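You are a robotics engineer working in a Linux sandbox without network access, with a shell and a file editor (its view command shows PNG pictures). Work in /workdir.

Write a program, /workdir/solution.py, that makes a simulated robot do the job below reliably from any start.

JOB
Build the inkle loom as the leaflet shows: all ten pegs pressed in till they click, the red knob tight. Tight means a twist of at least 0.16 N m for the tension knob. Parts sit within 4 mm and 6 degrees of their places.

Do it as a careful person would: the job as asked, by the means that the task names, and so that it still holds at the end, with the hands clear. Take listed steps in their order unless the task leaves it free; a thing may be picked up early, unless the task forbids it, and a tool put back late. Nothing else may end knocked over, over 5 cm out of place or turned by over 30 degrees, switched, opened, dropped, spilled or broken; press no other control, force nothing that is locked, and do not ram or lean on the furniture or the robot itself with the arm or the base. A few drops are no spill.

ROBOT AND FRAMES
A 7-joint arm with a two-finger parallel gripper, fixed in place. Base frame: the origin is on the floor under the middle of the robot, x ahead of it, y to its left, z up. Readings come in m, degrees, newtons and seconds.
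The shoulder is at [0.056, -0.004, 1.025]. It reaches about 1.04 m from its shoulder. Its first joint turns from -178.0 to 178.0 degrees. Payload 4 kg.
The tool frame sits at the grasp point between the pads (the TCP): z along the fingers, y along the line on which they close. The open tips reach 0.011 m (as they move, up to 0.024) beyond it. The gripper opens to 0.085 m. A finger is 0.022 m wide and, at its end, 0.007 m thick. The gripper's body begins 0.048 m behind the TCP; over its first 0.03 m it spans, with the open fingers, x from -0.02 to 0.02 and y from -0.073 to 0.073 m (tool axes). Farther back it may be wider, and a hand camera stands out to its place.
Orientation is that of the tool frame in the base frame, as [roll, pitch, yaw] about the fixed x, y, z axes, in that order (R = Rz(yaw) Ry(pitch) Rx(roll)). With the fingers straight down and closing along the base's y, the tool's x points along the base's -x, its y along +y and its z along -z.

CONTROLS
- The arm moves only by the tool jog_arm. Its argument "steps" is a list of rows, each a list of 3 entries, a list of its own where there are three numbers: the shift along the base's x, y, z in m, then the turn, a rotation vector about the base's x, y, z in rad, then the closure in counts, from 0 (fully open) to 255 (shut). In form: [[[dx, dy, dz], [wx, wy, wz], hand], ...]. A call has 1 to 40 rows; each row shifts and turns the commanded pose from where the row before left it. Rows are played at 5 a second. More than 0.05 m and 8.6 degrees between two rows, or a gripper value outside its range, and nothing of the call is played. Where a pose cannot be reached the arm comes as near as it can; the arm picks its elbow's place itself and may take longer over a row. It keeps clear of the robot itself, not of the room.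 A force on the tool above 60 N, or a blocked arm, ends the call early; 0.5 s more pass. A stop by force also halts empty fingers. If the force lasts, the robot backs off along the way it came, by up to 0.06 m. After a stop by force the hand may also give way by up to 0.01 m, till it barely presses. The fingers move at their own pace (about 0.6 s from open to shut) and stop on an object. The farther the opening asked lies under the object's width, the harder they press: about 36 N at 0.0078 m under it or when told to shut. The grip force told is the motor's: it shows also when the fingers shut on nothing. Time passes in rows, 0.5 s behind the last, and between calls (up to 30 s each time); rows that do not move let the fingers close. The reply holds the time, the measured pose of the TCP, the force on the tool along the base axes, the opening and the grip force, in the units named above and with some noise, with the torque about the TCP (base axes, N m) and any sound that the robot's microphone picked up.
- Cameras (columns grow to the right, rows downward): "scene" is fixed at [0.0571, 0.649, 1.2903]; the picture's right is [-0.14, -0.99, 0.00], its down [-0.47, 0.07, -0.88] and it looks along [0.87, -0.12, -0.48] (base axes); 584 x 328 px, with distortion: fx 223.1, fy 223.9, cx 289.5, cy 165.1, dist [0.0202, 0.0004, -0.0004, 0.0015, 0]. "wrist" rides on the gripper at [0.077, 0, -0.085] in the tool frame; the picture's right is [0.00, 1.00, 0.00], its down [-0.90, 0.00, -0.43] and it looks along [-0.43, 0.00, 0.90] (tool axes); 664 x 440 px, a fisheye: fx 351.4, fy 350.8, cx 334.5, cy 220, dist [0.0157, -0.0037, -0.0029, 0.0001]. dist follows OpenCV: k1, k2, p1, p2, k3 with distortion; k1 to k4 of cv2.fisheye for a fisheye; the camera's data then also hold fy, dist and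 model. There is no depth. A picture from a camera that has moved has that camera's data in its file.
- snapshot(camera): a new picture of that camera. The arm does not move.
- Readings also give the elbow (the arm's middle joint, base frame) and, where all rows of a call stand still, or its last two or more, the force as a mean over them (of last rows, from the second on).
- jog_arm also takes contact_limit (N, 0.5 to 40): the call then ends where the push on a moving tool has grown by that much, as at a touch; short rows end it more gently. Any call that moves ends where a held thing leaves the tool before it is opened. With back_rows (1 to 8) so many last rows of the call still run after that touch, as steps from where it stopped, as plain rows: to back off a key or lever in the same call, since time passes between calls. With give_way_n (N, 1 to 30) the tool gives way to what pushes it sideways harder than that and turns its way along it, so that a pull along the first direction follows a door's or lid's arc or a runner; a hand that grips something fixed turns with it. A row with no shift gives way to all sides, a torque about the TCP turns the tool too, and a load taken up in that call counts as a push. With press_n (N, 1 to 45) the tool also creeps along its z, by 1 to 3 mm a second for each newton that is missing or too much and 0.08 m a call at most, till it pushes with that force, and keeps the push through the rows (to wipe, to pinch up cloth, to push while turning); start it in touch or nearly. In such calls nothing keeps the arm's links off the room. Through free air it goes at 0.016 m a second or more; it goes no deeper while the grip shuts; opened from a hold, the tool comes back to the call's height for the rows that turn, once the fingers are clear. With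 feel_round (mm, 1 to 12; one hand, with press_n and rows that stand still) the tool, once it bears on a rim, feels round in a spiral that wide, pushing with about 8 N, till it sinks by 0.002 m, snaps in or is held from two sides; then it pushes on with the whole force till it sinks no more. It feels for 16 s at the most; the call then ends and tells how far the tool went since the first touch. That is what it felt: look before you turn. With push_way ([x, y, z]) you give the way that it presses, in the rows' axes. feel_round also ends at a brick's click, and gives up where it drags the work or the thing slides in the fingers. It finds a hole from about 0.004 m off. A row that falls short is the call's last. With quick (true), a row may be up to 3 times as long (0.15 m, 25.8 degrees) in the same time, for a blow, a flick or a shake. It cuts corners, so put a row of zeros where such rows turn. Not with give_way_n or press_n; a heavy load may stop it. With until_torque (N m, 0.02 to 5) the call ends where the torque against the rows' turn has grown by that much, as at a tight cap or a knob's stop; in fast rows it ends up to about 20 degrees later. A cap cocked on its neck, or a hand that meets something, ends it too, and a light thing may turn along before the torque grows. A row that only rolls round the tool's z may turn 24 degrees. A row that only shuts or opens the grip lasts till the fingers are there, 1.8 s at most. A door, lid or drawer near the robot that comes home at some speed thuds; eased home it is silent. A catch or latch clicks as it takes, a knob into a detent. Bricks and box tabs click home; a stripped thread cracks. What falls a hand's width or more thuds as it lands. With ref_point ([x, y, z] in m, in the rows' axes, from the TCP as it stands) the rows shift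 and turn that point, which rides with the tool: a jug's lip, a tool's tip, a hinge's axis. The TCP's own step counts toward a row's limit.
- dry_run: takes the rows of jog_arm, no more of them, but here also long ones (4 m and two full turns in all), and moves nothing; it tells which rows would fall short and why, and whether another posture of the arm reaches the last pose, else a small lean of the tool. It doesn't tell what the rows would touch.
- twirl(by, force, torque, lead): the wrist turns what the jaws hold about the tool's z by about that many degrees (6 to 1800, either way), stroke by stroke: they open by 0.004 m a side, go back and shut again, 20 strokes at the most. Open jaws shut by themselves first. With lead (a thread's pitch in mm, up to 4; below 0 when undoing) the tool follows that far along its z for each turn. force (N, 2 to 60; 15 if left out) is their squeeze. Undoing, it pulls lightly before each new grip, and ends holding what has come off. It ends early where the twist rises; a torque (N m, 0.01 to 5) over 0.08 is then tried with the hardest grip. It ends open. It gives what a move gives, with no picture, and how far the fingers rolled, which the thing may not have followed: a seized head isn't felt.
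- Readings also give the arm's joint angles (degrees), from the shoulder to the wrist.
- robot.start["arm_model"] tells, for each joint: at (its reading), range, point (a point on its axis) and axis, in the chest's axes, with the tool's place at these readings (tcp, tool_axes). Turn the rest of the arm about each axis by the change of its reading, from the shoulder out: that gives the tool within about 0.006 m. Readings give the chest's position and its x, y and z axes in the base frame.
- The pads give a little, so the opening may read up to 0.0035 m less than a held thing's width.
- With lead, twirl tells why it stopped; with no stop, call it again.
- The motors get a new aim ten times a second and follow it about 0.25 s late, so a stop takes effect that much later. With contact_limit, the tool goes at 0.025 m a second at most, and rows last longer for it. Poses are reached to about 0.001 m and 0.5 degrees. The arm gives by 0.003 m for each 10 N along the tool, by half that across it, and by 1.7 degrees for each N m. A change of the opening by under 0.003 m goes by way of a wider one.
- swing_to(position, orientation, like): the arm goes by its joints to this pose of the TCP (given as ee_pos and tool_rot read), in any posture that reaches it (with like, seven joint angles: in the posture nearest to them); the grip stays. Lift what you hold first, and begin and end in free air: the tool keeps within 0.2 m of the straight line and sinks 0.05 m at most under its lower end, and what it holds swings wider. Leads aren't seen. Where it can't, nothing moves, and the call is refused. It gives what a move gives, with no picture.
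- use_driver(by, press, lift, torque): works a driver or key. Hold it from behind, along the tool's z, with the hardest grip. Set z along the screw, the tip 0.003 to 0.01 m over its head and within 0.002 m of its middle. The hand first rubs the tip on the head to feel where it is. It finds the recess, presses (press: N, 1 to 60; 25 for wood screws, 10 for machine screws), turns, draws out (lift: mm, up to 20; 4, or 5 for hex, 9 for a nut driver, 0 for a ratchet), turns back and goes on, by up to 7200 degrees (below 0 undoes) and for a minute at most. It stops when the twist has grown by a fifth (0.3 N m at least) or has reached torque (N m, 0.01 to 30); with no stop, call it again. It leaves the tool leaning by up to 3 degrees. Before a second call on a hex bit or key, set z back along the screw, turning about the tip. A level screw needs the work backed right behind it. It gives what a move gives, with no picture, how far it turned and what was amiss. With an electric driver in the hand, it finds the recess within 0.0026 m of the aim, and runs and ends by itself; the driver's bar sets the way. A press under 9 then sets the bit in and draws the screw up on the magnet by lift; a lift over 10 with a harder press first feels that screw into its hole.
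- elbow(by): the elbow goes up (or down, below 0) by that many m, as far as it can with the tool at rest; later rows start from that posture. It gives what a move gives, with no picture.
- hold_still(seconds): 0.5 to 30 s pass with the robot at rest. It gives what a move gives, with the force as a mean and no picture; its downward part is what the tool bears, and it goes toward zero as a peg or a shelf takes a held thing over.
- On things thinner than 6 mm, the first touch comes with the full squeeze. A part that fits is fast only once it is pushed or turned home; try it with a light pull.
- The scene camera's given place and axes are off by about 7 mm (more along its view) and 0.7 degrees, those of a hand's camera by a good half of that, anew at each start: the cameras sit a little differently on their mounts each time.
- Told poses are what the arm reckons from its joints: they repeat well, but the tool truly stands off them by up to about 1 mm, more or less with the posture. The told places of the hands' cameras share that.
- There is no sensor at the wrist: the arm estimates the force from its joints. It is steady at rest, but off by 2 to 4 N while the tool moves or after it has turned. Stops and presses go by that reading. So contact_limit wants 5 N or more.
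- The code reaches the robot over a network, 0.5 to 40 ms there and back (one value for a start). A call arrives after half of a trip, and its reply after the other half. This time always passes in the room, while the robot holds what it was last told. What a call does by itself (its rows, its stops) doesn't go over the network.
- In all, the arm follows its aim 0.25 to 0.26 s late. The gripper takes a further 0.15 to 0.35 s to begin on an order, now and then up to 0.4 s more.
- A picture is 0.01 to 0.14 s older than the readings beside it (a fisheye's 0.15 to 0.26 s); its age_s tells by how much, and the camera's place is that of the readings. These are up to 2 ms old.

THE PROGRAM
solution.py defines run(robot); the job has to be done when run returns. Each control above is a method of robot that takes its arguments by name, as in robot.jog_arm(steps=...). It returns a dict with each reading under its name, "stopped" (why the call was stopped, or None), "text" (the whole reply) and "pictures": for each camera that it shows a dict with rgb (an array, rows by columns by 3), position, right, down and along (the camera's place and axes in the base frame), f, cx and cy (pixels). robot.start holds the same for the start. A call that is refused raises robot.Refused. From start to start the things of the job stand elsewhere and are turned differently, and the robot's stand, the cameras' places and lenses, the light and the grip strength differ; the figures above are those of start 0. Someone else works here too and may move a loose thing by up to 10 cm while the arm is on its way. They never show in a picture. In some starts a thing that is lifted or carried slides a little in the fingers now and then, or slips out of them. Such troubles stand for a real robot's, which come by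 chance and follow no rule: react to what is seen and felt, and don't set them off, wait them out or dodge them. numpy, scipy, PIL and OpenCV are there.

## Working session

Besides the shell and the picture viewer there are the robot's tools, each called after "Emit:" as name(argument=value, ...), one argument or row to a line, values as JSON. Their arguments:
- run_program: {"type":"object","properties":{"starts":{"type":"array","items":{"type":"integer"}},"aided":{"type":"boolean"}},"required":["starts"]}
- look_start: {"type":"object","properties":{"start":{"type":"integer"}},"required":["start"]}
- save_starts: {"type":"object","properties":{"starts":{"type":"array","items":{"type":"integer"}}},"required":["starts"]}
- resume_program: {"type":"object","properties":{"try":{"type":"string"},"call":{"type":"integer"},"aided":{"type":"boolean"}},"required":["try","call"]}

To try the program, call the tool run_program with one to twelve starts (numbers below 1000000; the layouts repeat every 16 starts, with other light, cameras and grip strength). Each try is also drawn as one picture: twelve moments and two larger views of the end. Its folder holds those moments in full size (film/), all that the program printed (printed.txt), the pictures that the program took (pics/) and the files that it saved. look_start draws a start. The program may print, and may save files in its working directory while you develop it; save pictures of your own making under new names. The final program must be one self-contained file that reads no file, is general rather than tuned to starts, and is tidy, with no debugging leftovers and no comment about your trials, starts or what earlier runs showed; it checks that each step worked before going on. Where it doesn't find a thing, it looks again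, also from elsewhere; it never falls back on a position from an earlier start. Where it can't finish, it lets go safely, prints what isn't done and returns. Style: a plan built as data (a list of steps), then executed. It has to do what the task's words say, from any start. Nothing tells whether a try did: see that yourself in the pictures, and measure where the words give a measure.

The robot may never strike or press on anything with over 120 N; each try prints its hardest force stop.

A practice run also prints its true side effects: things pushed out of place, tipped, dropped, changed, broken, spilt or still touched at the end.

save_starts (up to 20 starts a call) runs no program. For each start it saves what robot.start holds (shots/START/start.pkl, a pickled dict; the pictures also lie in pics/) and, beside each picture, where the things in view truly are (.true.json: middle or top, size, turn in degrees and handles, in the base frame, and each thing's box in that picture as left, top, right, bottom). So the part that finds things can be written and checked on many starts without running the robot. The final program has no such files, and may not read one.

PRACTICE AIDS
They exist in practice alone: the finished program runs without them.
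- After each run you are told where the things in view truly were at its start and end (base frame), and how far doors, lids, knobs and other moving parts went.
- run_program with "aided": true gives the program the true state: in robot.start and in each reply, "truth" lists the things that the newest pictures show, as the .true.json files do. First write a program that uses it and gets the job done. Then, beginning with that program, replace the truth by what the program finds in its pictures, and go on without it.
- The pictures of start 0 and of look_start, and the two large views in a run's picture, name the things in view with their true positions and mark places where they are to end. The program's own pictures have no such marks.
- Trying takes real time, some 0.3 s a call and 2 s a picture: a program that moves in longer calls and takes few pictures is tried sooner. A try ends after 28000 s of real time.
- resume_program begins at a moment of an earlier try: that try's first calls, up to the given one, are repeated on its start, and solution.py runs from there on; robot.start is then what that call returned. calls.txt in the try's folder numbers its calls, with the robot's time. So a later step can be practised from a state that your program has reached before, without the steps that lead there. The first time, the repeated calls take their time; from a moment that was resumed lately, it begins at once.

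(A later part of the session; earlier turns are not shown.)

Emit:
run_program(
  starts=[89,91,92,94,95,98],
  aided=true,
)

```text
start 89: the program ran to its end; ended at 1106 s after 769 calls; force stops 0; side effects: none; picture: runs/040_start89/film.png
truly, at the start (base frame, m): short post middle [0.691, 0.073, 0.758], turned 179.0 degrees; tall post middle [0.899, 0.002, 0.758], turned -45.0 degrees; medium post middle [0.82, 0.025, 0.758], turned -45.0 degrees; tension block middle [0.471, 0.236, 0.762], turned -173.0 degrees; brass washer middle [0.569, 0.202, 0.76], turned -45.0 degrees; warp peg middle [0.294, 0.492, 0.763], turned -45.0 degrees; warp peg middle [0.323, 0.462, 0.763], turned -45.0 degrees; warp peg middle [0.353, 0.433, 0.763], turned -45.0 degrees; warp peg middle [0.383, 0.403, 0.763], turned -45.0 degrees; warp peg middle [0.412, 0.373, 0.763], turned -45.0 degrees; warp peg middle [0.386, 0.584, 0.763], turned -45.0 degrees; warp peg middle [0.415, 0.554, 0.763], turned -45.0 degrees; warp peg middle [0.445, 0.524, 0.763], turned -45.0 degrees; warp peg middle [0.475, 0.495, 0.763], turned -45.0 degrees; warp peg middle [0.504, 0.465, 0.763], turned -45.0 degrees; tension knob middle [0.877, 0.144, 0.759], turned 28.0 degrees
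truly, at the end (base frame, m): short post middle [0.592, 0.424, 0.816], turned -46.0 degrees; tall post middle [0.65, 0.362, 0.876], turned -46.0 degrees; medium post middle [0.779, 0.23, 0.836], turned -46.0 degrees; tension block middle [0.697, 0.275, 0.796], turned -46.0 degrees; warp peg middle [0.751, 0.203, 0.894], turned -46.0 degrees; warp peg middle [0.752, 0.204, 0.814], turned -46.0 degrees; warp peg middle [0.621, 0.335, 0.933], turned -46.0 degrees; warp peg middle [0.622, 0.336, 0.853], turned -46.0 degrees; warp peg middle [0.623, 0.336, 0.813], turned -46.0 degrees; warp peg middle [0.751, 0.203, 0.854], turned -46.0 degrees; warp peg middle [0.621, 0.334, 0.974], turned -46.0 degrees; warp peg middle [0.622, 0.335, 0.893], turned -46.0 degrees; warp peg middle [0.564, 0.397, 0.854], turned -46.0 degrees; warp peg middle [0.564, 0.397, 0.814], turned -46.0 degrees; tension knob middle [0.718, 0.296, 0.817], turned -87.0 degrees; loom base middle [0.672, 0.314, 0.784], turned -46.0 degrees
The loom is built.
END t 1105.5 calls 769 pics 132 cpu 75

start 91: the program ran to its end; ended at 1173 s after 814 calls; force stops 0; side effects: none; picture: runs/040_start91/film.png
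truly, at the start (base frame, m): short post middle [0.692, 0.06, 0.758], turned -69.0 degrees; tall post middle [0.899, 0.002, 0.758], turned -45.0 degrees; medium post middle [0.82, 0.025, 0.758], turned -45.0 degrees; tension block middle [0.441, 0.317, 0.762], turned 140.0 degrees; brass washer middle [0.569, 0.202, 0.76], turned -45.0 degrees; warp peg middle [0.294, 0.492, 0.763], turned -45.0 degrees; warp peg middle [0.323, 0.462, 0.763], turned -45.0 degrees; warp peg middle [0.353, 0.433, 0.763], turned -45.0 degrees; warp peg middle [0.383, 0.403, 0.763], turned -45.0 degrees; warp peg middle [0.412, 0.373, 0.763], turned -45.0 degrees; warp peg middle [0.386, 0.584, 0.763], turned -45.0 degrees; warp peg middle [0.415, 0.554, 0.763], turned -45.0 degrees; warp peg middle [0.445, 0.524, 0.763], turned -45.0 degrees; warp peg middle [0.475, 0.495, 0.763], turned -45.0 degrees; warp peg middle [0.504, 0.465, 0.763], turned -45.0 degrees; tension knob middle [0.586, 0.062, 0.748], turned -178.0 degrees
truly, at the end (base frame, m): short post middle [0.592, 0.423, 0.816], turned -47.0 degrees; tall post middle [0.649, 0.359, 0.876], turned -47.0 degrees; medium post middle [0.776, 0.225, 0.836], turned -47.0 degrees; tension block middle [0.695, 0.271, 0.796], turned -47.0 degrees; warp peg middle [0.748, 0.198, 0.894], turned -47.0 degrees; warp peg middle [0.749, 0.2, 0.813], turned -47.0 degrees; warp peg middle [0.621, 0.332, 0.934], turned -46.0 degrees; warp peg middle [0.622, 0.333, 0.854], turned -47.0 degrees; warp peg middle [0.623, 0.334, 0.814], turned -47.0 degrees; warp peg middle [0.748, 0.199, 0.853], turned -47.0 degrees; warp peg middle [0.62, 0.332, 0.974], turned -47.0 degrees; warp peg middle [0.621, 0.333, 0.893], turned -47.0 degrees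; warp peg middle [0.564, 0.396, 0.854], turned -47.0 degrees; warp peg middle [0.564, 0.396, 0.814], turned -47.0 degrees; tension knob middle [0.716, 0.292, 0.817], turned 92.0 degrees; loom base middle [0.671, 0.311, 0.784], turned -47.0 degrees
TROUBLE c50 p15 the fingers did not get round the block
TROUBLE c392 p79 a move was cut short (stopped in row 8: the held thing left the tool; the commanded pose is now the measured one)
TROUBLE c405 p83 the tall post does not sit in its place
The loom is built.
END t 1173.3 calls 814 pics 148 cpu 87

start 92: the program ran to its end; ended at 1078 s after 723 calls; force stops 0; side effects: none; picture: runs/040_start92/film.png
truly, at the start (base frame, m): short post middle [0.682, 0.14, 0.758], turned -142.0 degrees; tall post middle [0.893, 0.115, 0.758], turned -88.0 degrees; medium post middle [0.61, 0.059, 0.757], turned -128.0 degrees; tension block middle [0.494, 0.308, 0.762], turned 119.0 degrees; brass washer middle [0.534, 0.237, 0.76], turned -45.0 degrees; warp peg middle [0.258, 0.527, 0.763], turned -45.0 degrees; warp peg middle [0.288, 0.498, 0.763], turned -45.0 degrees; warp peg middle [0.318, 0.468, 0.763], turned -45.0 degrees; warp peg middle [0.347, 0.438, 0.763], turned -45.0 degrees; warp peg middle [0.377, 0.408, 0.763], turned -45.0 degrees; warp peg middle [0.35, 0.619, 0.763], turned -45.0 degrees; warp peg middle [0.38, 0.59, 0.763], turned -45.0 degrees; warp peg middle [0.41, 0.56, 0.763], turned -45.0 degrees; warp peg middle [0.439, 0.53, 0.763], turned -45.0 degrees; warp peg middle [0.469, 0.5, 0.763], turned -45.0 degrees; tension knob middle [0.835, 0.236, 0.759], turned 38.0 degrees
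truly, at the end (base frame, m): short post middle [0.557, 0.458, 0.816], turned -45.0 degrees; tall post middle [0.616, 0.397, 0.876], turned -45.0 degrees; medium post middle [0.747, 0.267, 0.836], turned -45.0 degrees; tension block middle [0.665, 0.309, 0.796], turned -45.0 degrees; warp peg middle [0.72, 0.24, 0.894], turned -45.0 degrees; warp peg middle [0.72, 0.24, 0.813], turned -46.0 degrees; warp peg middle [0.589, 0.369, 0.933], turned -45.0 degrees; warp peg middle [0.59, 0.371, 0.853], turned -45.0 degrees; warp peg middle [0.59, 0.371, 0.813], turned -45.0 degrees; warp peg middle [0.719, 0.24, 0.853], turned -45.0 degrees; warp peg middle [0.587, 0.369, 0.974], turned -45.0 degrees; warp peg middle [0.589, 0.37, 0.893], turned -45.0 degrees; warp peg middle [0.529, 0.431, 0.854], turned -45.0 degrees; warp peg middle [0.53, 0.431, 0.813], turned -45.0 degrees; tension knob middle [0.685, 0.332, 0.817], turned -55.0 degrees; loom base middle [0.639, 0.349, 0.784], turned -45.0 degrees
TROUBLE c197 p42 the block does not sit in its place
    REFUSED swing_to it found no way there; nothing moved
    REFUSED swing_to it found no way there; nothing moved
    REFUSED swing_to it found no way there; nothing moved
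    REFUSED swing_to it found no way there; nothing moved
TROUBLE c682 p123 there is no way to go on from here
The loom is built.
END t 1078.4 calls 723 pics 130 cpu 69

start 94: the program ran to its end; ended at 1128 s after 769 calls; force stops 0; side effects: none; picture: runs/040_start94/film.png
truly, at the start (base frame, m): short post middle [0.853, -0.027, 0.758], turned -33.0 degrees; tall post middle [1.007, -0.14, 0.758], turned -44.0 degrees; medium post middle [0.733, -0.122, 0.758], turned 51.0 degrees; tension block middle [0.563, 0.101, 0.762], turned -128.0 degrees; brass washer middle [0.605, 0.025, 0.76], turned -45.0 degrees; warp peg middle [0.329, 0.315, 0.763], turned -45.0 degrees; warp peg middle [0.359, 0.285, 0.763], turned -45.0 degrees; warp peg middle [0.388, 0.256, 0.763], turned -45.0 degrees; warp peg middle [0.418, 0.226, 0.763], turned -45.0 degrees; warp peg middle [0.448, 0.196, 0.763], turned -45.0 degrees; warp peg middle [0.421, 0.407, 0.763], turned -45.0 degrees; warp peg middle [0.451, 0.377, 0.763], turned -45.0 degrees; warp peg middle [0.48, 0.348, 0.763], turned -45.0 degrees; warp peg middle [0.51, 0.318, 0.763], turned -45.0 degrees; warp peg middle [0.54, 0.288, 0.763], turned -45.0 degrees; tension knob middle [0.543, 0.01, 0.759], turned -161.0 degrees
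truly, at the end (base frame, m): short post middle [0.623, 0.248, 0.816], turned -45.0 degrees; tall post middle [0.683, 0.187, 0.876], turned -45.0 degrees; medium post middle [0.814, 0.058, 0.836], turned -45.0 degrees; tension block middle [0.732, 0.101, 0.796], turned -45.0 degrees; warp peg middle [0.786, 0.03, 0.895], turned -45.0 degrees; warp peg middle [0.788, 0.032, 0.813], turned -46.0 degrees; warp peg middle [0.655, 0.159, 0.933], turned -45.0 degrees; warp peg middle [0.656, 0.161, 0.853], turned -45.0 degrees; warp peg middle [0.657, 0.162, 0.813], turned -45.0 degrees; warp peg middle [0.788, 0.031, 0.853], turned -46.0 degrees; warp peg middle [0.654, 0.158, 0.973], turned -45.0 degrees; warp peg middle [0.656, 0.16, 0.893], turned -45.0 degrees; warp peg middle [0.596, 0.221, 0.854], turned -45.0 degrees; warp peg middle [0.596, 0.221, 0.814], turned -45.0 degrees; tension knob middle [0.752, 0.122, 0.817], turned 109.0 degrees; loom base middle [0.706, 0.14, 0.784], turned -45.0 degrees
TROUBLE c260 p52 a move was cut short (stopped in row 1: the held thing left the tool; the commanded pose is now the measured one)
TROUBLE c273 p56 the short post does not sit in its place
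The loom is built.
END t 1127.5 calls 769 pics 141 cpu 91

start 95: the program ran to its end; ended at 1008 s after 701 calls; force stops 0; side effects: none; picture: runs/040_start95/film.png
truly, at the start (base frame, m): short post middle [0.641, 0.057, 0.758], turned -49.0 degrees; tall post middle [0.9, -0.092, 0.758], turned -104.0 degrees; medium post middle [0.739, -0.119, 0.758], turned 54.0 degrees; tension block middle [0.471, 0.124, 0.762], turned -11.0 degrees; brass washer middle [0.605, 0.096, 0.76], turned -45.0 degrees; warp peg middle [0.329, 0.386, 0.763], turned -45.0 degrees; warp peg middle [0.359, 0.356, 0.763], turned -45.0 degrees; warp peg middle [0.388, 0.326, 0.763], turned -45.0 degrees; warp peg middle [0.418, 0.297, 0.763], turned -45.0 degrees; warp peg middle [0.448, 0.267, 0.763], turned -45.0 degrees; warp peg middle [0.421, 0.478, 0.763], turned -45.0 degrees; warp peg middle [0.451, 0.448, 0.763], turned -45.0 degrees; warp peg middle [0.48, 0.418, 0.763], turned -45.0 degrees; warp peg middle [0.51, 0.389, 0.763], turned -45.0 degrees; warp peg middle [0.54, 0.359, 0.763], turned -45.0 degrees; tension knob middle [0.53, 0.188, 0.759], turned -135.0 degrees
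truly, at the end (base frame, m): short post middle [0.623, 0.32, 0.816], turned -45.0 degrees; tall post middle [0.682, 0.258, 0.876], turned -45.0 degrees; medium post middle [0.813, 0.128, 0.836], turned -45.0 degrees; tension block middle [0.731, 0.171, 0.796], turned -45.0 degrees; warp peg middle [0.785, 0.1, 0.893], turned -46.0 degrees; warp peg middle [0.787, 0.101, 0.813], turned -46.0 degrees; warp peg middle [0.654, 0.23, 0.934], turned -45.0 degrees; warp peg middle [0.655, 0.232, 0.854], turned -45.0 degrees; warp peg middle [0.656, 0.233, 0.814], turned -45.0 degrees; warp peg middle [0.786, 0.1, 0.853], turned -46.0 degrees; warp peg middle [0.653, 0.229, 0.974], turned -45.0 degrees; warp peg middle [0.655, 0.231, 0.894], turned -45.0 degrees; warp peg middle [0.595, 0.292, 0.854], turned -45.0 degrees; warp peg middle [0.595, 0.292, 0.814], turned -45.0 degrees; tension knob middle [0.751, 0.193, 0.817], turned 143.0 degrees; loom base middle [0.705, 0.21, 0.784], turned -45.0 degrees
The loom is built.
END t 1008.0 calls 701 pics 124 cpu 79

start 98: the program ran to its end; ended at 1185 s after 767 calls; force stops 0; side effects: none; picture: runs/040_start98/film.png
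truly, at the start (base frame, m): short post middle [0.633, -0.09, 0.758], turned -140.0 degrees; tall post middle [0.939, -0.14, 0.758], turned -56.0 degrees; medium post middle [0.747, -0.101, 0.758], turned -139.0 degrees; tension block middle [0.498, 0.122, 0.762], turned 45.0 degrees; brass washer middle [0.569, 0.06, 0.76], turned -45.0 degrees; warp peg middle [0.294, 0.35, 0.763], turned -45.0 degrees; warp peg middle [0.324, 0.321, 0.763], turned -45.0 degrees; warp peg middle [0.353, 0.291, 0.763], turned -45.0 degrees; warp peg middle [0.383, 0.261, 0.763], turned -45.0 degrees; warp peg middle [0.413, 0.232, 0.763], turned -45.0 degrees; warp peg middle [0.386, 0.442, 0.763], turned -45.0 degrees; warp peg middle [0.415, 0.413, 0.763], turned -45.0 degrees; warp peg middle [0.445, 0.383, 0.763], turned -45.0 degrees; warp peg middle [0.475, 0.353, 0.763], turned -45.0 degrees; warp peg middle [0.505, 0.323, 0.763], turned -45.0 degrees; tension knob middle [0.525, 0.018, 0.759], turned -154.0 degrees
truly, at the end (base frame, m): short post middle [0.589, 0.283, 0.816], turned -45.0 degrees; tall post middle [0.648, 0.221, 0.876], turned -45.0 degrees; medium post middle [0.78, 0.092, 0.836], turned -45.0 degrees; tension block middle [0.697, 0.134, 0.796], turned -45.0 degrees; warp peg middle [0.752, 0.064, 0.894], turned -45.0 degrees; warp peg middle [0.754, 0.066, 0.814], turned -45.0 degrees; warp peg middle [0.621, 0.194, 0.933], turned -45.0 degrees; warp peg middle [0.622, 0.195, 0.853], turned -45.0 degrees; warp peg middle [0.623, 0.196, 0.813], turned -45.0 degrees; warp peg middle [0.753, 0.065, 0.853], turned -45.0 degrees; warp peg middle [0.62, 0.193, 0.974], turned -45.0 degrees; warp peg middle [0.621, 0.194, 0.893], turned -45.0 degrees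; warp peg middle [0.561, 0.255, 0.854], turned -45.0 degrees; warp peg middle [0.561, 0.255, 0.814], turned -45.0 degrees; tension knob middle [0.717, 0.156, 0.817], turned 111.0 degrees; loom base middle [0.671, 0.174, 0.784], turned -45.0 degrees
TROUBLE c164 p37 the block does not sit in its place
    REFUSED swing_to it found no way there; nothing moved
    REFUSED swing_to it found no way there; nothing moved
    REFUSED swing_to it found no way there; nothing moved
    REFUSED swing_to it found no way there; nothing moved
TROUBLE c284 p59 a move was cut short (stopped in row 2: the held thing left the tool; the commanded pose is now the measured one)
TROUBLE c297 p63 the medium post does not sit in its place
The loom is built.
END t 1185.1 calls 767 pics 141 cpu 90
```

```bash
cd /workdir && ls runs/040_start92 | grep -v state_ ; cat runs/040_start92/printed.txt | tail -5; ls runs/040_start92/film; for s in 92 98; do echo == $s; grep -n -B12 -A8 REFUSED runs/040_start$s/log.txt | cut -c1-200 | head -70; done
```

```text
calls.txt
film
film.png
log.txt
pics
printed.txt
solution.py
trace.pkl
    REFUSED swing_to it found no way there; nothing moved
    REFUSED swing_to it found no way there; nothing moved
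TROUBLE c682 p123 there is no way to go on from here
The loom is built.
END t 1078.4 calls 723 pics 130 cpu 69
00_0s.png
01_41s.png
02_87s.png
03_124s.png
04_175s.png
05_244s.png
06_381s.png
07_525s.png
08_683s.png
09_801s.png
10_936s.png
11_1078s.png
== 92
455-    pic 76 off [-0.3  0.4  0.7] 0.13
456-  fit#815 refit base [76] sup 0.86 n235 moved [ 0.1 -0.4  0.1] [-0.  -0.   0.1] at [205.  697.2 784.6] yaw -45.23
457-  fit#816 check_seat tall post [76] sup 0.97 n315 moved [-0.4 -0.1 -0.2] [-0.  -0.7  0.1] err [-0.3 -0.4 -0.6] yaw -45.9/-45 tilt 90.0/90
458-STEP 10 press peg 1 into the short post call 372 t 514.4 cpu 44
459-    c373 t517.5  try_route<travel n12  [-75.5 655.9 850.3] F [-3.  -0.2  1.3] w85.3 q [  69   58  -11   63 -130  -76    9]   
460-    pic 77 off [-0.3  0.3 -0.3] 0.22
461-    c376 t520.1  try_route<travel n5  [-18.2 659.6 866.2] F [-3.7 -0.4 -0.3] w85.3 q [  39   48  -28   75 -147  -56   30]   
462-    pic 78 off [-0.4 -0.   0. ] 0.27
463-  recognise#847 peg [77, 78] 1 of 1 cpu 1.0
464-       [-226.3  -12.1  -22.2]  err [ 0.5  0.8 -0.7] yaw -45.1/-45 tilt 0.0/90
465-  pick peg 3 tilt 15 w 0.014 cost 0
466-    c379 t525.3  try_route<change_posture n7  [  -2.1  490.7 1080.5] F [-3.2 -0.5  0.1] w25.6 q [  26   15  -38   87 -162  -72   39]   
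467:    REFUSED swing_to it found no way there; nothing moved
468:    REFUSED swing_to it found no way there; nothing moved
469-    c382 t539.5 swing_to swing<change_posture n0 {'like': [106.68818654856355, 40.10728092102174, 100.9975176669444, 91.36056528546509, -48.61394814089756, 84.09459690119891, -142.44006732167202]}
470-    c383 t541.8  try_route<travel n8  [-21.1 653.1 846.5] F [-1.7 -2.   0.5] w25.6 q [  88   63   76   86  -72   68 -140]   
471-    pic 79 off [ 0.1  0.  -0.5] 0.10
472-  fit#851 confirm peg [77, 78, 79] sup 0.93 n414 moved [-0.1  0.   0.2] [-0.6 -0.   0. ] err [ 0.4  0.9 -0.4] yaw -45.0/-45 tilt 0.6/90
473-  fit#852 confirm peg [79] sup 0.95 n138 moved [-0.1  0.  -0. ] [-0.   0.   0.1] err [ 0.3  0.9 -0.4] yaw -44.9/-45 tilt 0.0/90
474-    c386 t543.6  reach<pick n2  [-21.3 666.6 801.1] F [-1.  -0.7  1.4] w25.6 q [  86   67   72   85  -75   64 -139]   
475-    c387 t545.3  feel<reach n6 {'contact_limit': 9} [-21.8 671.9 779.7] F [ 0.  -1.4  0.1] w25.6 q [  85   69   71   84  -77   63 -138]   
476-    c388 t546.5  grip<pick n1  [-21.8 671.8 779.7] F [ 0.2 -1.4  0.2] w14.4 q [  85   69   71   84  -77   63 -138]   
--
983-twist -2.6 [-1.  -1.  -1.4] snap
984-    c671 t966.5  grip<release n1  [340.8 669.6 872.8] F [-0.6 -0.2 -0.8] w25.9 q [  38   61   56   57  -57   74 -126]   
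985-    c672 t967.6  release<press_peg n2  [341.3 654.  942.1] F [ 0.4 -0.6  0.3] w25.9 q [  37   55   57   55  -53   80 -128]   
986-STEP 19 press peg 3 into the medium post call 672 t 967.6 cpu 63
987-    c673 t972.3  try_route<travel n19  [-210.   534.1  864.7] F [0.2 0.2 1.8] w85.0 q [ 110   60   68   77  -41   74 -164]   
988-    pic 122 off [-0.   0.1  0.3] 0.28
989-    c676 t974.7  try_route<travel n4  [-160.2  556.4  865.3] F [-1.1 -0.9 -0.3] w85.0 q [  85   53   53   77  -52   81 -131]   
990-    pic 123 off [0.4 0.2 0.3] 0.32
991-  recognise#1216 peg [122, 123] 1 of 1 cpu 1.0
992-       [-393.9 -144.7  -21.5]  err [ 0.3  0.2 -0.3] yaw -44.9/-45 tilt 0.0/90
993-  pick peg 1 tilt 15 w 0.014 cost 0
994-    c679 t980.0  try_route<change_posture n6  [-125.   467.4 1080.6] F [-1.1 -1.1  0.8] w25.9 q [  93   30   63   75  -38   99 -139]   
995:    REFUSED swing_to it found no way there; nothing moved
996:    REFUSED swing_to it found no way there; nothing moved
997-    c682 t993.2 swing_to swing<change_posture n0 {'like': [22.793188306215885, 40.40480302386074, -99.55905689789861, 89.88320409014314, 54.503690845408734, 92.21795821703199, 106.12058229239805]}
998-TROUBLE c682 p123 there is no way to go on from here
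999-press peg 3 into the medium post: there is no way to go on from here
1000-    c683 t999.7  try_route<travel n21  [ 213.9  667.2 1055.9] F [-1.3  0.5 -0.5] w85.3 q [ -6  47 -67  64  37  67  12]   
1001-    pic 124 off [-0.5 -0.6  0.1] 0.30
1002-  fit#1220 refit base [124] sup 1.00 n147 moved [ 0.2 -0.8  0. ] [-0. -0. -0.] at [205.3 698.6 784.5] yaw -45.18
1003-    c686 t1005.4  try_route<travel n20  [-194.1  536.2  867.1] F [ 2.3 -0.2  2.1] w85.3 q [ 39  63 -75  81  65  81 103]   
1004-    pic 125 off [0.3 0.4 0.1] 0.25
== 98
211-    pic 38 off [-0.5 -0.4 -0.1] 0.30
212-  fit#561 refit base [38] sup 0.94 n661 moved [0.6 0.1 0.2] [-0.   0.  -0.1] at [351.4 595.7 784.6] yaw -44.90
213-    c169 t280.8  reach<line_block_up n2  [397.3 616.  827.8] F [-0.2  2.5 -3. ] w85.1 q [   5   65  -27   43 -155  -77 -158]   
214-    c170 t282.6  feel<reach n6 {'contact_limit': 9} [397.3 616.5 806.2] F [-0.8 -2.3  1.2] w85.1 q [   5   66  -27   44 -155  -74 -158]   
215-    c171 t284.2  grip<line_block_up n1  [397.1 616.2 807.4] F [ 0.1 -3.3  2.8] w65.9 q [   5   66  -27   44 -155  -74 -159]   
216-    c172 t285.3  grip<release n1  [397.1 616.  806.2] F [ 0.3 -3.1  2.4] w85.1 q [   5   66  -27   44 -155  -74 -159]   
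217-    c173 t286.2  release<line_block_up n2  [397.1 616.  876.5] F [-1.1 -1.3  0.8] w85.1 q [   6   62  -28   38 -155  -83 -158]   
218-    pic 39 off [ 0.3  0.3 -0.2] 0.22
219-  fit#563 refit base [39] sup 0.95 n661 moved [-0.1 -0.1 -0.4] [-0.  0. -0.] at [351.2 595.6 784. ] yaw -44.92
220-  fit#564 check_seat block [39] sup 0.88 n186 moved [ 0.7 -0.6 -1. ] [-0.9 -1.3  0.4] err [ 0.7 -0.4 -1.5] yaw -44.5/-45 tilt 1.6/0
221-STEP 6 turn the knob tight call 175 t 286.9 cpu 27
222-    c176 t290.4  try_route<change_posture n9  [ 262.9  399.9 1080.4] F [-0.4 -1.5  0.4] w51.2 q [ -12   18  -36   82 -169  -83 -159]   
223:    REFUSED swing_to it found no way there; nothing moved
224:    REFUSED swing_to it found no way there; nothing moved
225:    REFUSED swing_to it found no way there; nothing moved
226:    REFUSED swing_to it found no way there; nothing moved
227-    c181 t306.5 swing_to swing<change_posture n0 {'like': [59.565157012585715, 29.86135367214942, 77.04014123332101, 82.61353982867266, -29.013260137736673, 90.07985379087509, 28.80690759991751]} 
228-    c182 t310.0  try_route<travel n8  [397.2 616.5 904.8] F [ 1.2 -0.2  7.3] w51.2 q [ 27  64  56  37 -49  93  16]   
229-    pic 40 off [-0.1  0.5 -0. ] 0.07
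230-  fit#566 refit base [40] sup 1.00 n627 moved [ 0.1 -0.4 -0.9] [-0.   0.1  0. ] at [351.3 595.3 783.5] yaw -44.90
231-  fit#567 check_seat knob [40] sup 0.92 n108 moved [-0.8  0.3  0.5] [ 0.2 -0.3 -0. ] err [ 1.2 -0.3 -1. ] yaw -44.9/39 tilt 0.3/0
232-    c185 t312.5  reach<reach_for_knob n2  [397.3 615.3 856. ] F [2.4 1.4 8.5] w51.2 q [ 29  66  55  43 -49  86  18]   
233-    c186 t314.2  feel<reach n6 {'contact_limit': 9} [397.3 615.4 833.6] F [-0.4 -0.9 -0.9] w51.2 q [ 29  67  54  45 -49  84  19]   
234-    c187 t316.5  wind<wind_back n9 {'quick': np.True_} [397.5 615.3 834.5] F [-3.  -3.2 -1.8] w51.2 q [  2  66 -38  43  35  79 116]   
```

View /workdir/runs/040_start92/film.png

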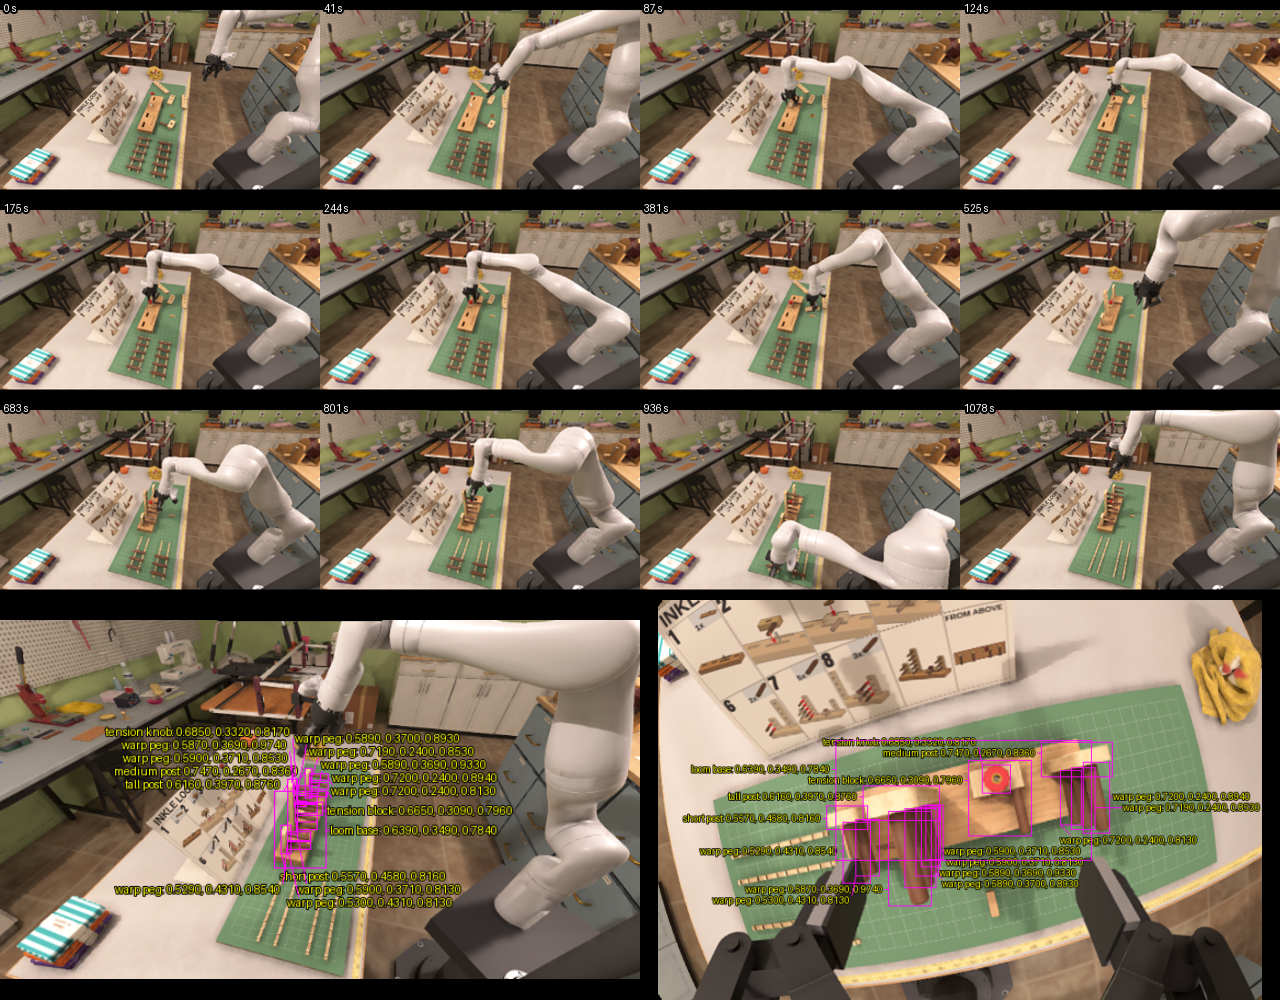

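```bash
cd /workdir && for f in runs/0[234]*/log.txt; do awk -v f=$f '/^STEP/{s=$0} /^  pick/{p=$0} /^TROUBLE/{ if ($0 ~ /left the tool|shifted|has moved|did not get round/) print substr(f,6,13), substr(s,1,45), "|", substr(p,1,22), "|", substr($0,9,70)}' $f; done | cut -c1-190
```

```text
020_start26/l STEP 1 set the tension block over the stud ca |   pick block tilt 12 w | c43 p13 the fingers did not get round the block
022_start26/l STEP 3 start the knob on the stud call 76 t 1 |   pick knob tilt 20 w  | c90 p23 a move was cut short (stopped in row 8: the held thing left th
022_start26/l STEP 5 stand the short post in its mortise ca |   pick short post tilt | c310 p57 a move was cut short (stopped in row 11: the held thing left 
022_start26/l STEP 8 press peg 1 into the short post call 4 |   pick peg 8 tilt 15 w | c469 p90 the peg has shifted in the fingers
022_start26/l STEP 8 press peg 1 into the short post call 4 |   pick peg 8 tilt 7 w  | c512 p99 the peg has shifted in the fingers
027_start29/l STEP 6 stand the medium post in its mortise c |   pick medium post til | c273 p56 the fingers did not get round the medium post
027_start29/l STEP 11 press peg 2 into the tall post call 4 |   pick peg 5 tilt 15 w | c469 p93 the fingers did not get round the peg
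031_start48/l STEP 8 press peg 1 into the short post call 4 |   pick peg 9 tilt 15 w | c487 p91 the peg has shifted in the fingers
031_start56/l STEP 1 set the tension block over the stud ca |   pick block tilt 0 w  | c47 p14 the fingers did not get round the block
031_start58/l STEP 1 set the tension block over the stud ca |   pick block tilt 12 w | c46 p14 the fingers did not get round the block
032_start51/l STEP 5 stand the short post in its mortise ca |   pick short post tilt | c241 p12 a move was cut short (stopped in row 7: the held thing left t
033_start66/l STEP 1 set the tension block over the stud ca |   pick block tilt 0 w  | c50 p15 the fingers did not get round the block
034_start66/l STEP 7 stand the tall post in its mortise cal |   pick tall post tilt  | c202 p54 the fingers did not get round the tall post
034_start66/l STEP 7 stand the tall post in its mortise cal |   pick tall post tilt  | c218 p58 the fingers did not get round the tall post
034_start66/l STEP 7 stand the tall post in its mortise cal |   pick tall post tilt  | c234 p62 the fingers did not get round the tall post
034_start66/l STEP 7 stand the tall post in its mortise cal |   pick tall post tilt  | c250 p66 the fingers did not get round the tall post
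034_start66/l STEP 7 stand the tall post in its mortise cal |   pick tall post tilt  | c282 p74 the tall post has moved
034_start69/l STEP 7 stand the tall post in its mortise cal |   pick tall post tilt  | c293 p85 the tall post has moved
034_start69/l STEP 7 stand the tall post in its mortise cal |   pick tall post tilt  | c305 p89 the tall post has moved
034_start71/l STEP 7 stand the tall post in its mortise cal |   pick tall post tilt  | c162 p43 the tall post has moved
034_start71/l STEP 7 stand the tall post in its mortise cal |   pick tall post tilt  | c208 p54 the tall post has shifted in the fingers
035_start81/l STEP 3 start the knob on the stud call 80 t 1 |   pick knob tilt 0 w 0 | c94 p25 the fingers did not get round the knob
035_start84/l STEP 15 press peg 1 into the medium post call |   pick peg 0 tilt 15 w | c555 p103 a move was cut short (stopped in row 17: the held thing left
035_start84/l STEP 16 press peg 2 into the medium post call |   pick peg 2 tilt 15 w | c696 p132 the fingers did not get round the peg
035_start84/l STEP 16 press peg 2 into the medium post call |   pick peg 2 tilt 15 w | c757 p144 the fingers did not get round the peg
035_start84/l STEP 17 press peg 3 into the medium post call |   pick peg 2 tilt 15 w | c871 p165 the fingers did not get round the peg
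035_start84/l STEP 17 press peg 3 into the medium post call |   pick peg 2 tilt 15 w | c1030 p196 the fingers did not get round the peg
035_start85/l STEP 1 set the tension block over the stud ca |   pick block tilt 0 w  | c52 p16 the block has shifted in the fingers
035_start85/l STEP 1 set the tension block over the stud ca |   pick block tilt 0 w  | c58 p18 the block has shifted in the fingers
035_start85/l STEP 11 press peg 2 into the tall post call 4 |   pick peg 2 tilt 15 w | c442 p88 the peg has shifted in the fingers
035_start85/l STEP 17 press peg 3 into the medium post call |   pick peg 4 tilt 15 w | c675 p124 the peg has shifted in the fingers
035_start85/l STEP 17 press peg 3 into the medium post call |   pick peg 4 tilt 15 w | c702 p130 the peg has shifted in the fingers
035_start85/l STEP 17 press peg 3 into the medium post call |   pick peg 4 tilt 15 w | c708 p132 the peg has shifted in the fingers
035_start85/l STEP 17 press peg 3 into the medium post call |   pick peg 4 tilt 15 w | c728 p136 the peg has shifted in the fingers
035_start87/l STEP 2 put the washer on the stud call 60 t 1 |   pick washer tilt 0 w | c76 p21 the washer has shifted in the fingers
035_start87/l STEP 2 put the washer on the stud call 60 t 1 |   pick washer tilt 0 w | c100 p26 the fingers did not get round the washer
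035_start87/l STEP 2 put the washer on the stud call 60 t 1 |   pick washer tilt 0 w | c117 p30 the fingers did not get round the washer
035_start87/l STEP 2 put the washer on the stud call 60 t 1 |   pick washer tilt 0 w | c134 p34 the fingers did not get round the washer
035_start87/l STEP 2 put the washer on the stud call 60 t 1 |   pick washer tilt 0 w | c151 p38 the fingers did not get round the washer
036_start87/l STEP 2 put the washer on the stud call 101 t  |   pick washer tilt 0 w | c117 p3 the fingers did not get round the washer
036_start87/l STEP 2 put the washer on the stud call 101 t  |   pick washer tilt 0 w | c136 p7 the fingers did not get round the washer
036_start87/l STEP 2 put the washer on the stud call 101 t  |   pick washer tilt 0 w | c155 p11 the fingers did not get round the washer
036_start87/l STEP 2 put the washer on the stud call 101 t  |   pick washer tilt 0 w | c174 p15 the fingers did not get round the washer
036_start87/l STEP 2 put the washer on the stud call 101 t  |   pick washer tilt 0 w | c193 p19 the fingers did not get round the washer
037_start87/l STEP -1 pinch call 101 t 147.9 cpu 0 |  | c143 p7 a move was cut short (stopped in row 1: the held thing left th
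037_start87/l STEP -1 pinch call 101 t 147.9 cpu 0 |  | c188 p15 a move was cut short (stopped in row 1: the held thing left t
037_start87/l STEP -1 pinch call 101 t 147.9 cpu 0 |  | c205 p19 a move was cut short (stopped in row 1: the held thing left t
037_start87/l STEP -1 pinch call 101 t 147.9 cpu 0 |  | c250 p27 a move was cut short (stopped in row 1: the held thing left t
037_start87/l STEP -1 pinch call 101 t 147.9 cpu 0 |  | c281 p33 a move was cut short (stopped in row 1: the held thing left t
040_start91/l STEP 1 set the tension block over the stud ca |   pick block tilt 12 w | c50 p15 the fingers did not get round the block
040_start91/l STEP 9 stand the tall post in its mortise cal |   pick tall post tilt  | c392 p79 a move was cut short (stopped in row 8: the held thing left t
040_start94/l STEP 7 stand the short post in its mortise ca |   pick short post tilt | c260 p52 a move was cut short (stopped in row 1: the held thing left t
040_start98/l STEP 8 stand the medium post in its mortise c |   pick medium post til | c284 p59 a move was cut short (stopped in row 2: the held thing left t
```

```bash
cd /workdir && sed -n '/^STEP 1 /,/^STEP 2 /p' runs/040_start91/log.txt | cut -c1-190 | head -60
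```

```text
STEP 1 set the tension block over the stud call 36 t 47.7 cpu 19
    c37 t64.1  try_route<travel n14  [ 55.  503.9 858.2] F [-1.1 -0.4  5.4] w85.1 q [ 97  36  54 125 -36  11  24]   
    pic 13 off [ 0.4  0.1 -0.2] 0.26
    c40 t66.8  try_route<travel n5  [112.9 498.6 858.5] F [-1.  -0.4  4.6] w85.1 q [ 18  27  -4 124 -67  22  76]   
    pic 14 off [ 0.2 -0.4  0.5] 0.18
  recognise#408 block [13, 14] 1 of 1 cpu 0.8
       [-162.7 -159.3  -22.5]  err [-0.5 -0.4  0.3] yaw 139.8/140 tilt 0.0/0
  pick block tilt 12 w 0.034 cost 17
    c43 t71.5  try_route<travel n11  [111.9 508.1 849.2] F [-2.7 -0.6  4.3] w56.3 q [ 55  42  42  96 -42  65 -36]   
    pic 15 off [-0.3 -0.2  0.2] 0.29
  fit#412 confirm block [13, 14, 15] sup 0.95 n941 moved [-0.   0.   0.1] [-1.6 -0.7 -0.1] err [-0.5 -0.3  0.4] yaw 139.8/140 tilt 1.8/0
  fit#413 confirm block [15] sup 0.82 n290 moved [-0.1 -0.   0. ] [-0.  -0.   1.1] err [-0.7 -0.3  0.4] yaw 140.8/140 tilt 0.0/0
    c46 t73.2  reach<pick n2  [102.4 507.7 802. ] F [-2.6 -0.1  5.5] w56.3 q [ 54  46  38  98 -45  59 -34]   
    c47 t74.8  feel<reach n6 {'contact_limit': 9} [ 98.1 507.1 781.1] F [ 0.4 -0.4  0.5] w56.0 q [ 54  48  37  99 -47  56 -32]   
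    c48 t76.4  grip<pick n1  [ 97.5 507.1 780.4] F [ 0.1 -0.3  0.6] w0.0 q [ 54  48  37  99 -47  56 -32]   
    c49 t77.7  grip<release n1  [ 97.5 507.1 780.4] F [ 0.3 -0.4  0.2] w56.3 q [ 54  48  37  99 -47  56 -32]   
    c50 t78.6  release<pick n2  [112.3 508.  849.4] F [ 0.6  0.1 -1.6] w56.3 q [ 55  42  42  95 -41  65 -36]   
TROUBLE c50 p15 the fingers did not get round the block
set the tension block over the stud: the fingers did not get round the block
    c51 t81.9  try_route<travel n10  [ 238.8  662.5 1056. ] F [ 1.1 -0.1  0.3] w85.1 q [ 47  32  34  72 -24  57  16]   
    pic 16 off [ 0.3  0.2 -0.3] 0.16
  fit#415 refit base [16] sup 0.99 n550 moved [1.1 0.  0.2] [-0. -0.  0.] at [250.8 694.6 785. ] yaw -44.95
    c54 t85.5  try_route<travel n8  [ 54.4 504.  859.4] F [ 1.4  0.  -0.3] w85.1 q [ 92  33  47 125 -10  10  -2]   
    pic 17 off [-0.3  0.4  0.2] 0.14
    c57 t88.6  try_route<travel n5  [113.7 498.9 859.1] F [ 1.1 -0.1 -0.2] w85.1 q [ -3  31 -32 123 -34  11  46]   
    pic 18 off [-0.2 -0.  -0.4] 0.24
  recognise#432 block [17, 18] 1 of 1 cpu 0.8
       [-111.4 -138.8  -23.1]  err [ 0.2 -0.3 -0. ] yaw 137.3/137 tilt 0.0/0
  pick block tilt 12 w 0.034 cost 17
    c60 t93.1  try_route<travel n11  [163.4 527.3 848.8] F [ 0.6 -0.6 -1.6] w56.3 q [ 35  41  18  88 -26  61 -49]   
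    pic 19 off [-0.   0.1  0. ] 0.04
  fit#436 confirm block [17, 18, 19] sup 0.91 n891 moved [-0.2  0.   0.5] [-1.5 -0.9 -0. ] err [ 0.  -0.3  0.5] yaw 137.2/137 tilt 1.8/0
  fit#437 confirm block [19] sup 0.76 n290 moved [-0.5 -0.2  0. ] [-0.  -0.   0.9] err [-0.4 -0.5  0.5] yaw 138.2/137 tilt 0.0/0
    c63 t94.8  reach<pick n2  [152.4 526.4 802.5] F [ 0.8 -1.  -0.5] w56.3 q [ 35  45  16  91 -28  54 -47]   
    c64 t96.5  feel<reach n6 {'contact_limit': 9} [148.  526.7 781. ] F [-0.9  0.8  0.4] w56.3 q [ 35  47  15  92 -29  52 -46]   
    c65 t98.3  grip<pick n1  [148.2 526.8 781.2] F [-1.2  0.9 -0. ] w33.9 q [ 35  47  15  92 -29  52 -46]   
    c66 t99.2  pick<pick n2  [147.9 526.3 840.9] F [-1.5  1.3 -0.8] w33.9 q [ 36  41  17  89 -26  59 -49]   
    c67 t104.8  try_route<travel n25  [288.5 714.9 864.3] F [ 1.1  1.3 -1.6] w33.9 q [ 28  66  -9  29  20  82 101]   
    pic 20 off [-0.6  0.1 -0.2] 0.49
  fit#439 refit block [20] sup 0.74 n123 moved [ 0.4 -0.2 -1. ] [ 0.   0.2 -0.2] err [ 0.7 -0.  -0.3] yaw -45.5/-46 tilt 0.4/0
  fit#440 refit base [20] sup 1.00 n133 moved [-1.1  0.1 -0.1] [ 0.  -0.  -0.2] at [249.7 694.7 784.8] yaw -45.10
    c70 t106.3  lower<set_block n1  [287.9 714.7 854.2] F [ 1.1  0.5 -2. ] w33.9 q [ 28  66  -9  31  20  80 101]   
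    c71 t109.0  feel<lower n11 {'contact_limit': 9} [288.1 715.2 815.1] F [ 0.5 -0.8  3.4] w33.9 q [ 28  68  -9  34  20  76 100]   
    c72 t110.1  grip<release n1  [287.7 714.6 813.4] F [ 0.4 -0.5  2.4] w56.0 q [28 68 -9 35 20 75 99]   
    c73 t111.0  release<set_block n2  [272.4 714.8 882.1] F [ 0.2  1.2 -0.3] w56.0 q [ 29  64  -9  30  20  83 100]   
    pic 21 off [ 0.1  0.2 -0. ] 0.06
  fit#442 refit base [21] sup 1.00 n315 moved [-0.1 -0.1  0.2] [-0.  -0.1 -0. ] at [249.6 694.6 785.1] yaw -45.12
  fit#443 check_seat block [21] sup 0.90 n234 moved [ 0.8 -0.  -0.5] [-0.8 -2.3 -0.3] err [ 1.4 -0.7  0.1] yaw -45.4/-45 tilt 2.5/0
STEP 2 put the washer on the stud call 75 t 111.7 cpu 22
```

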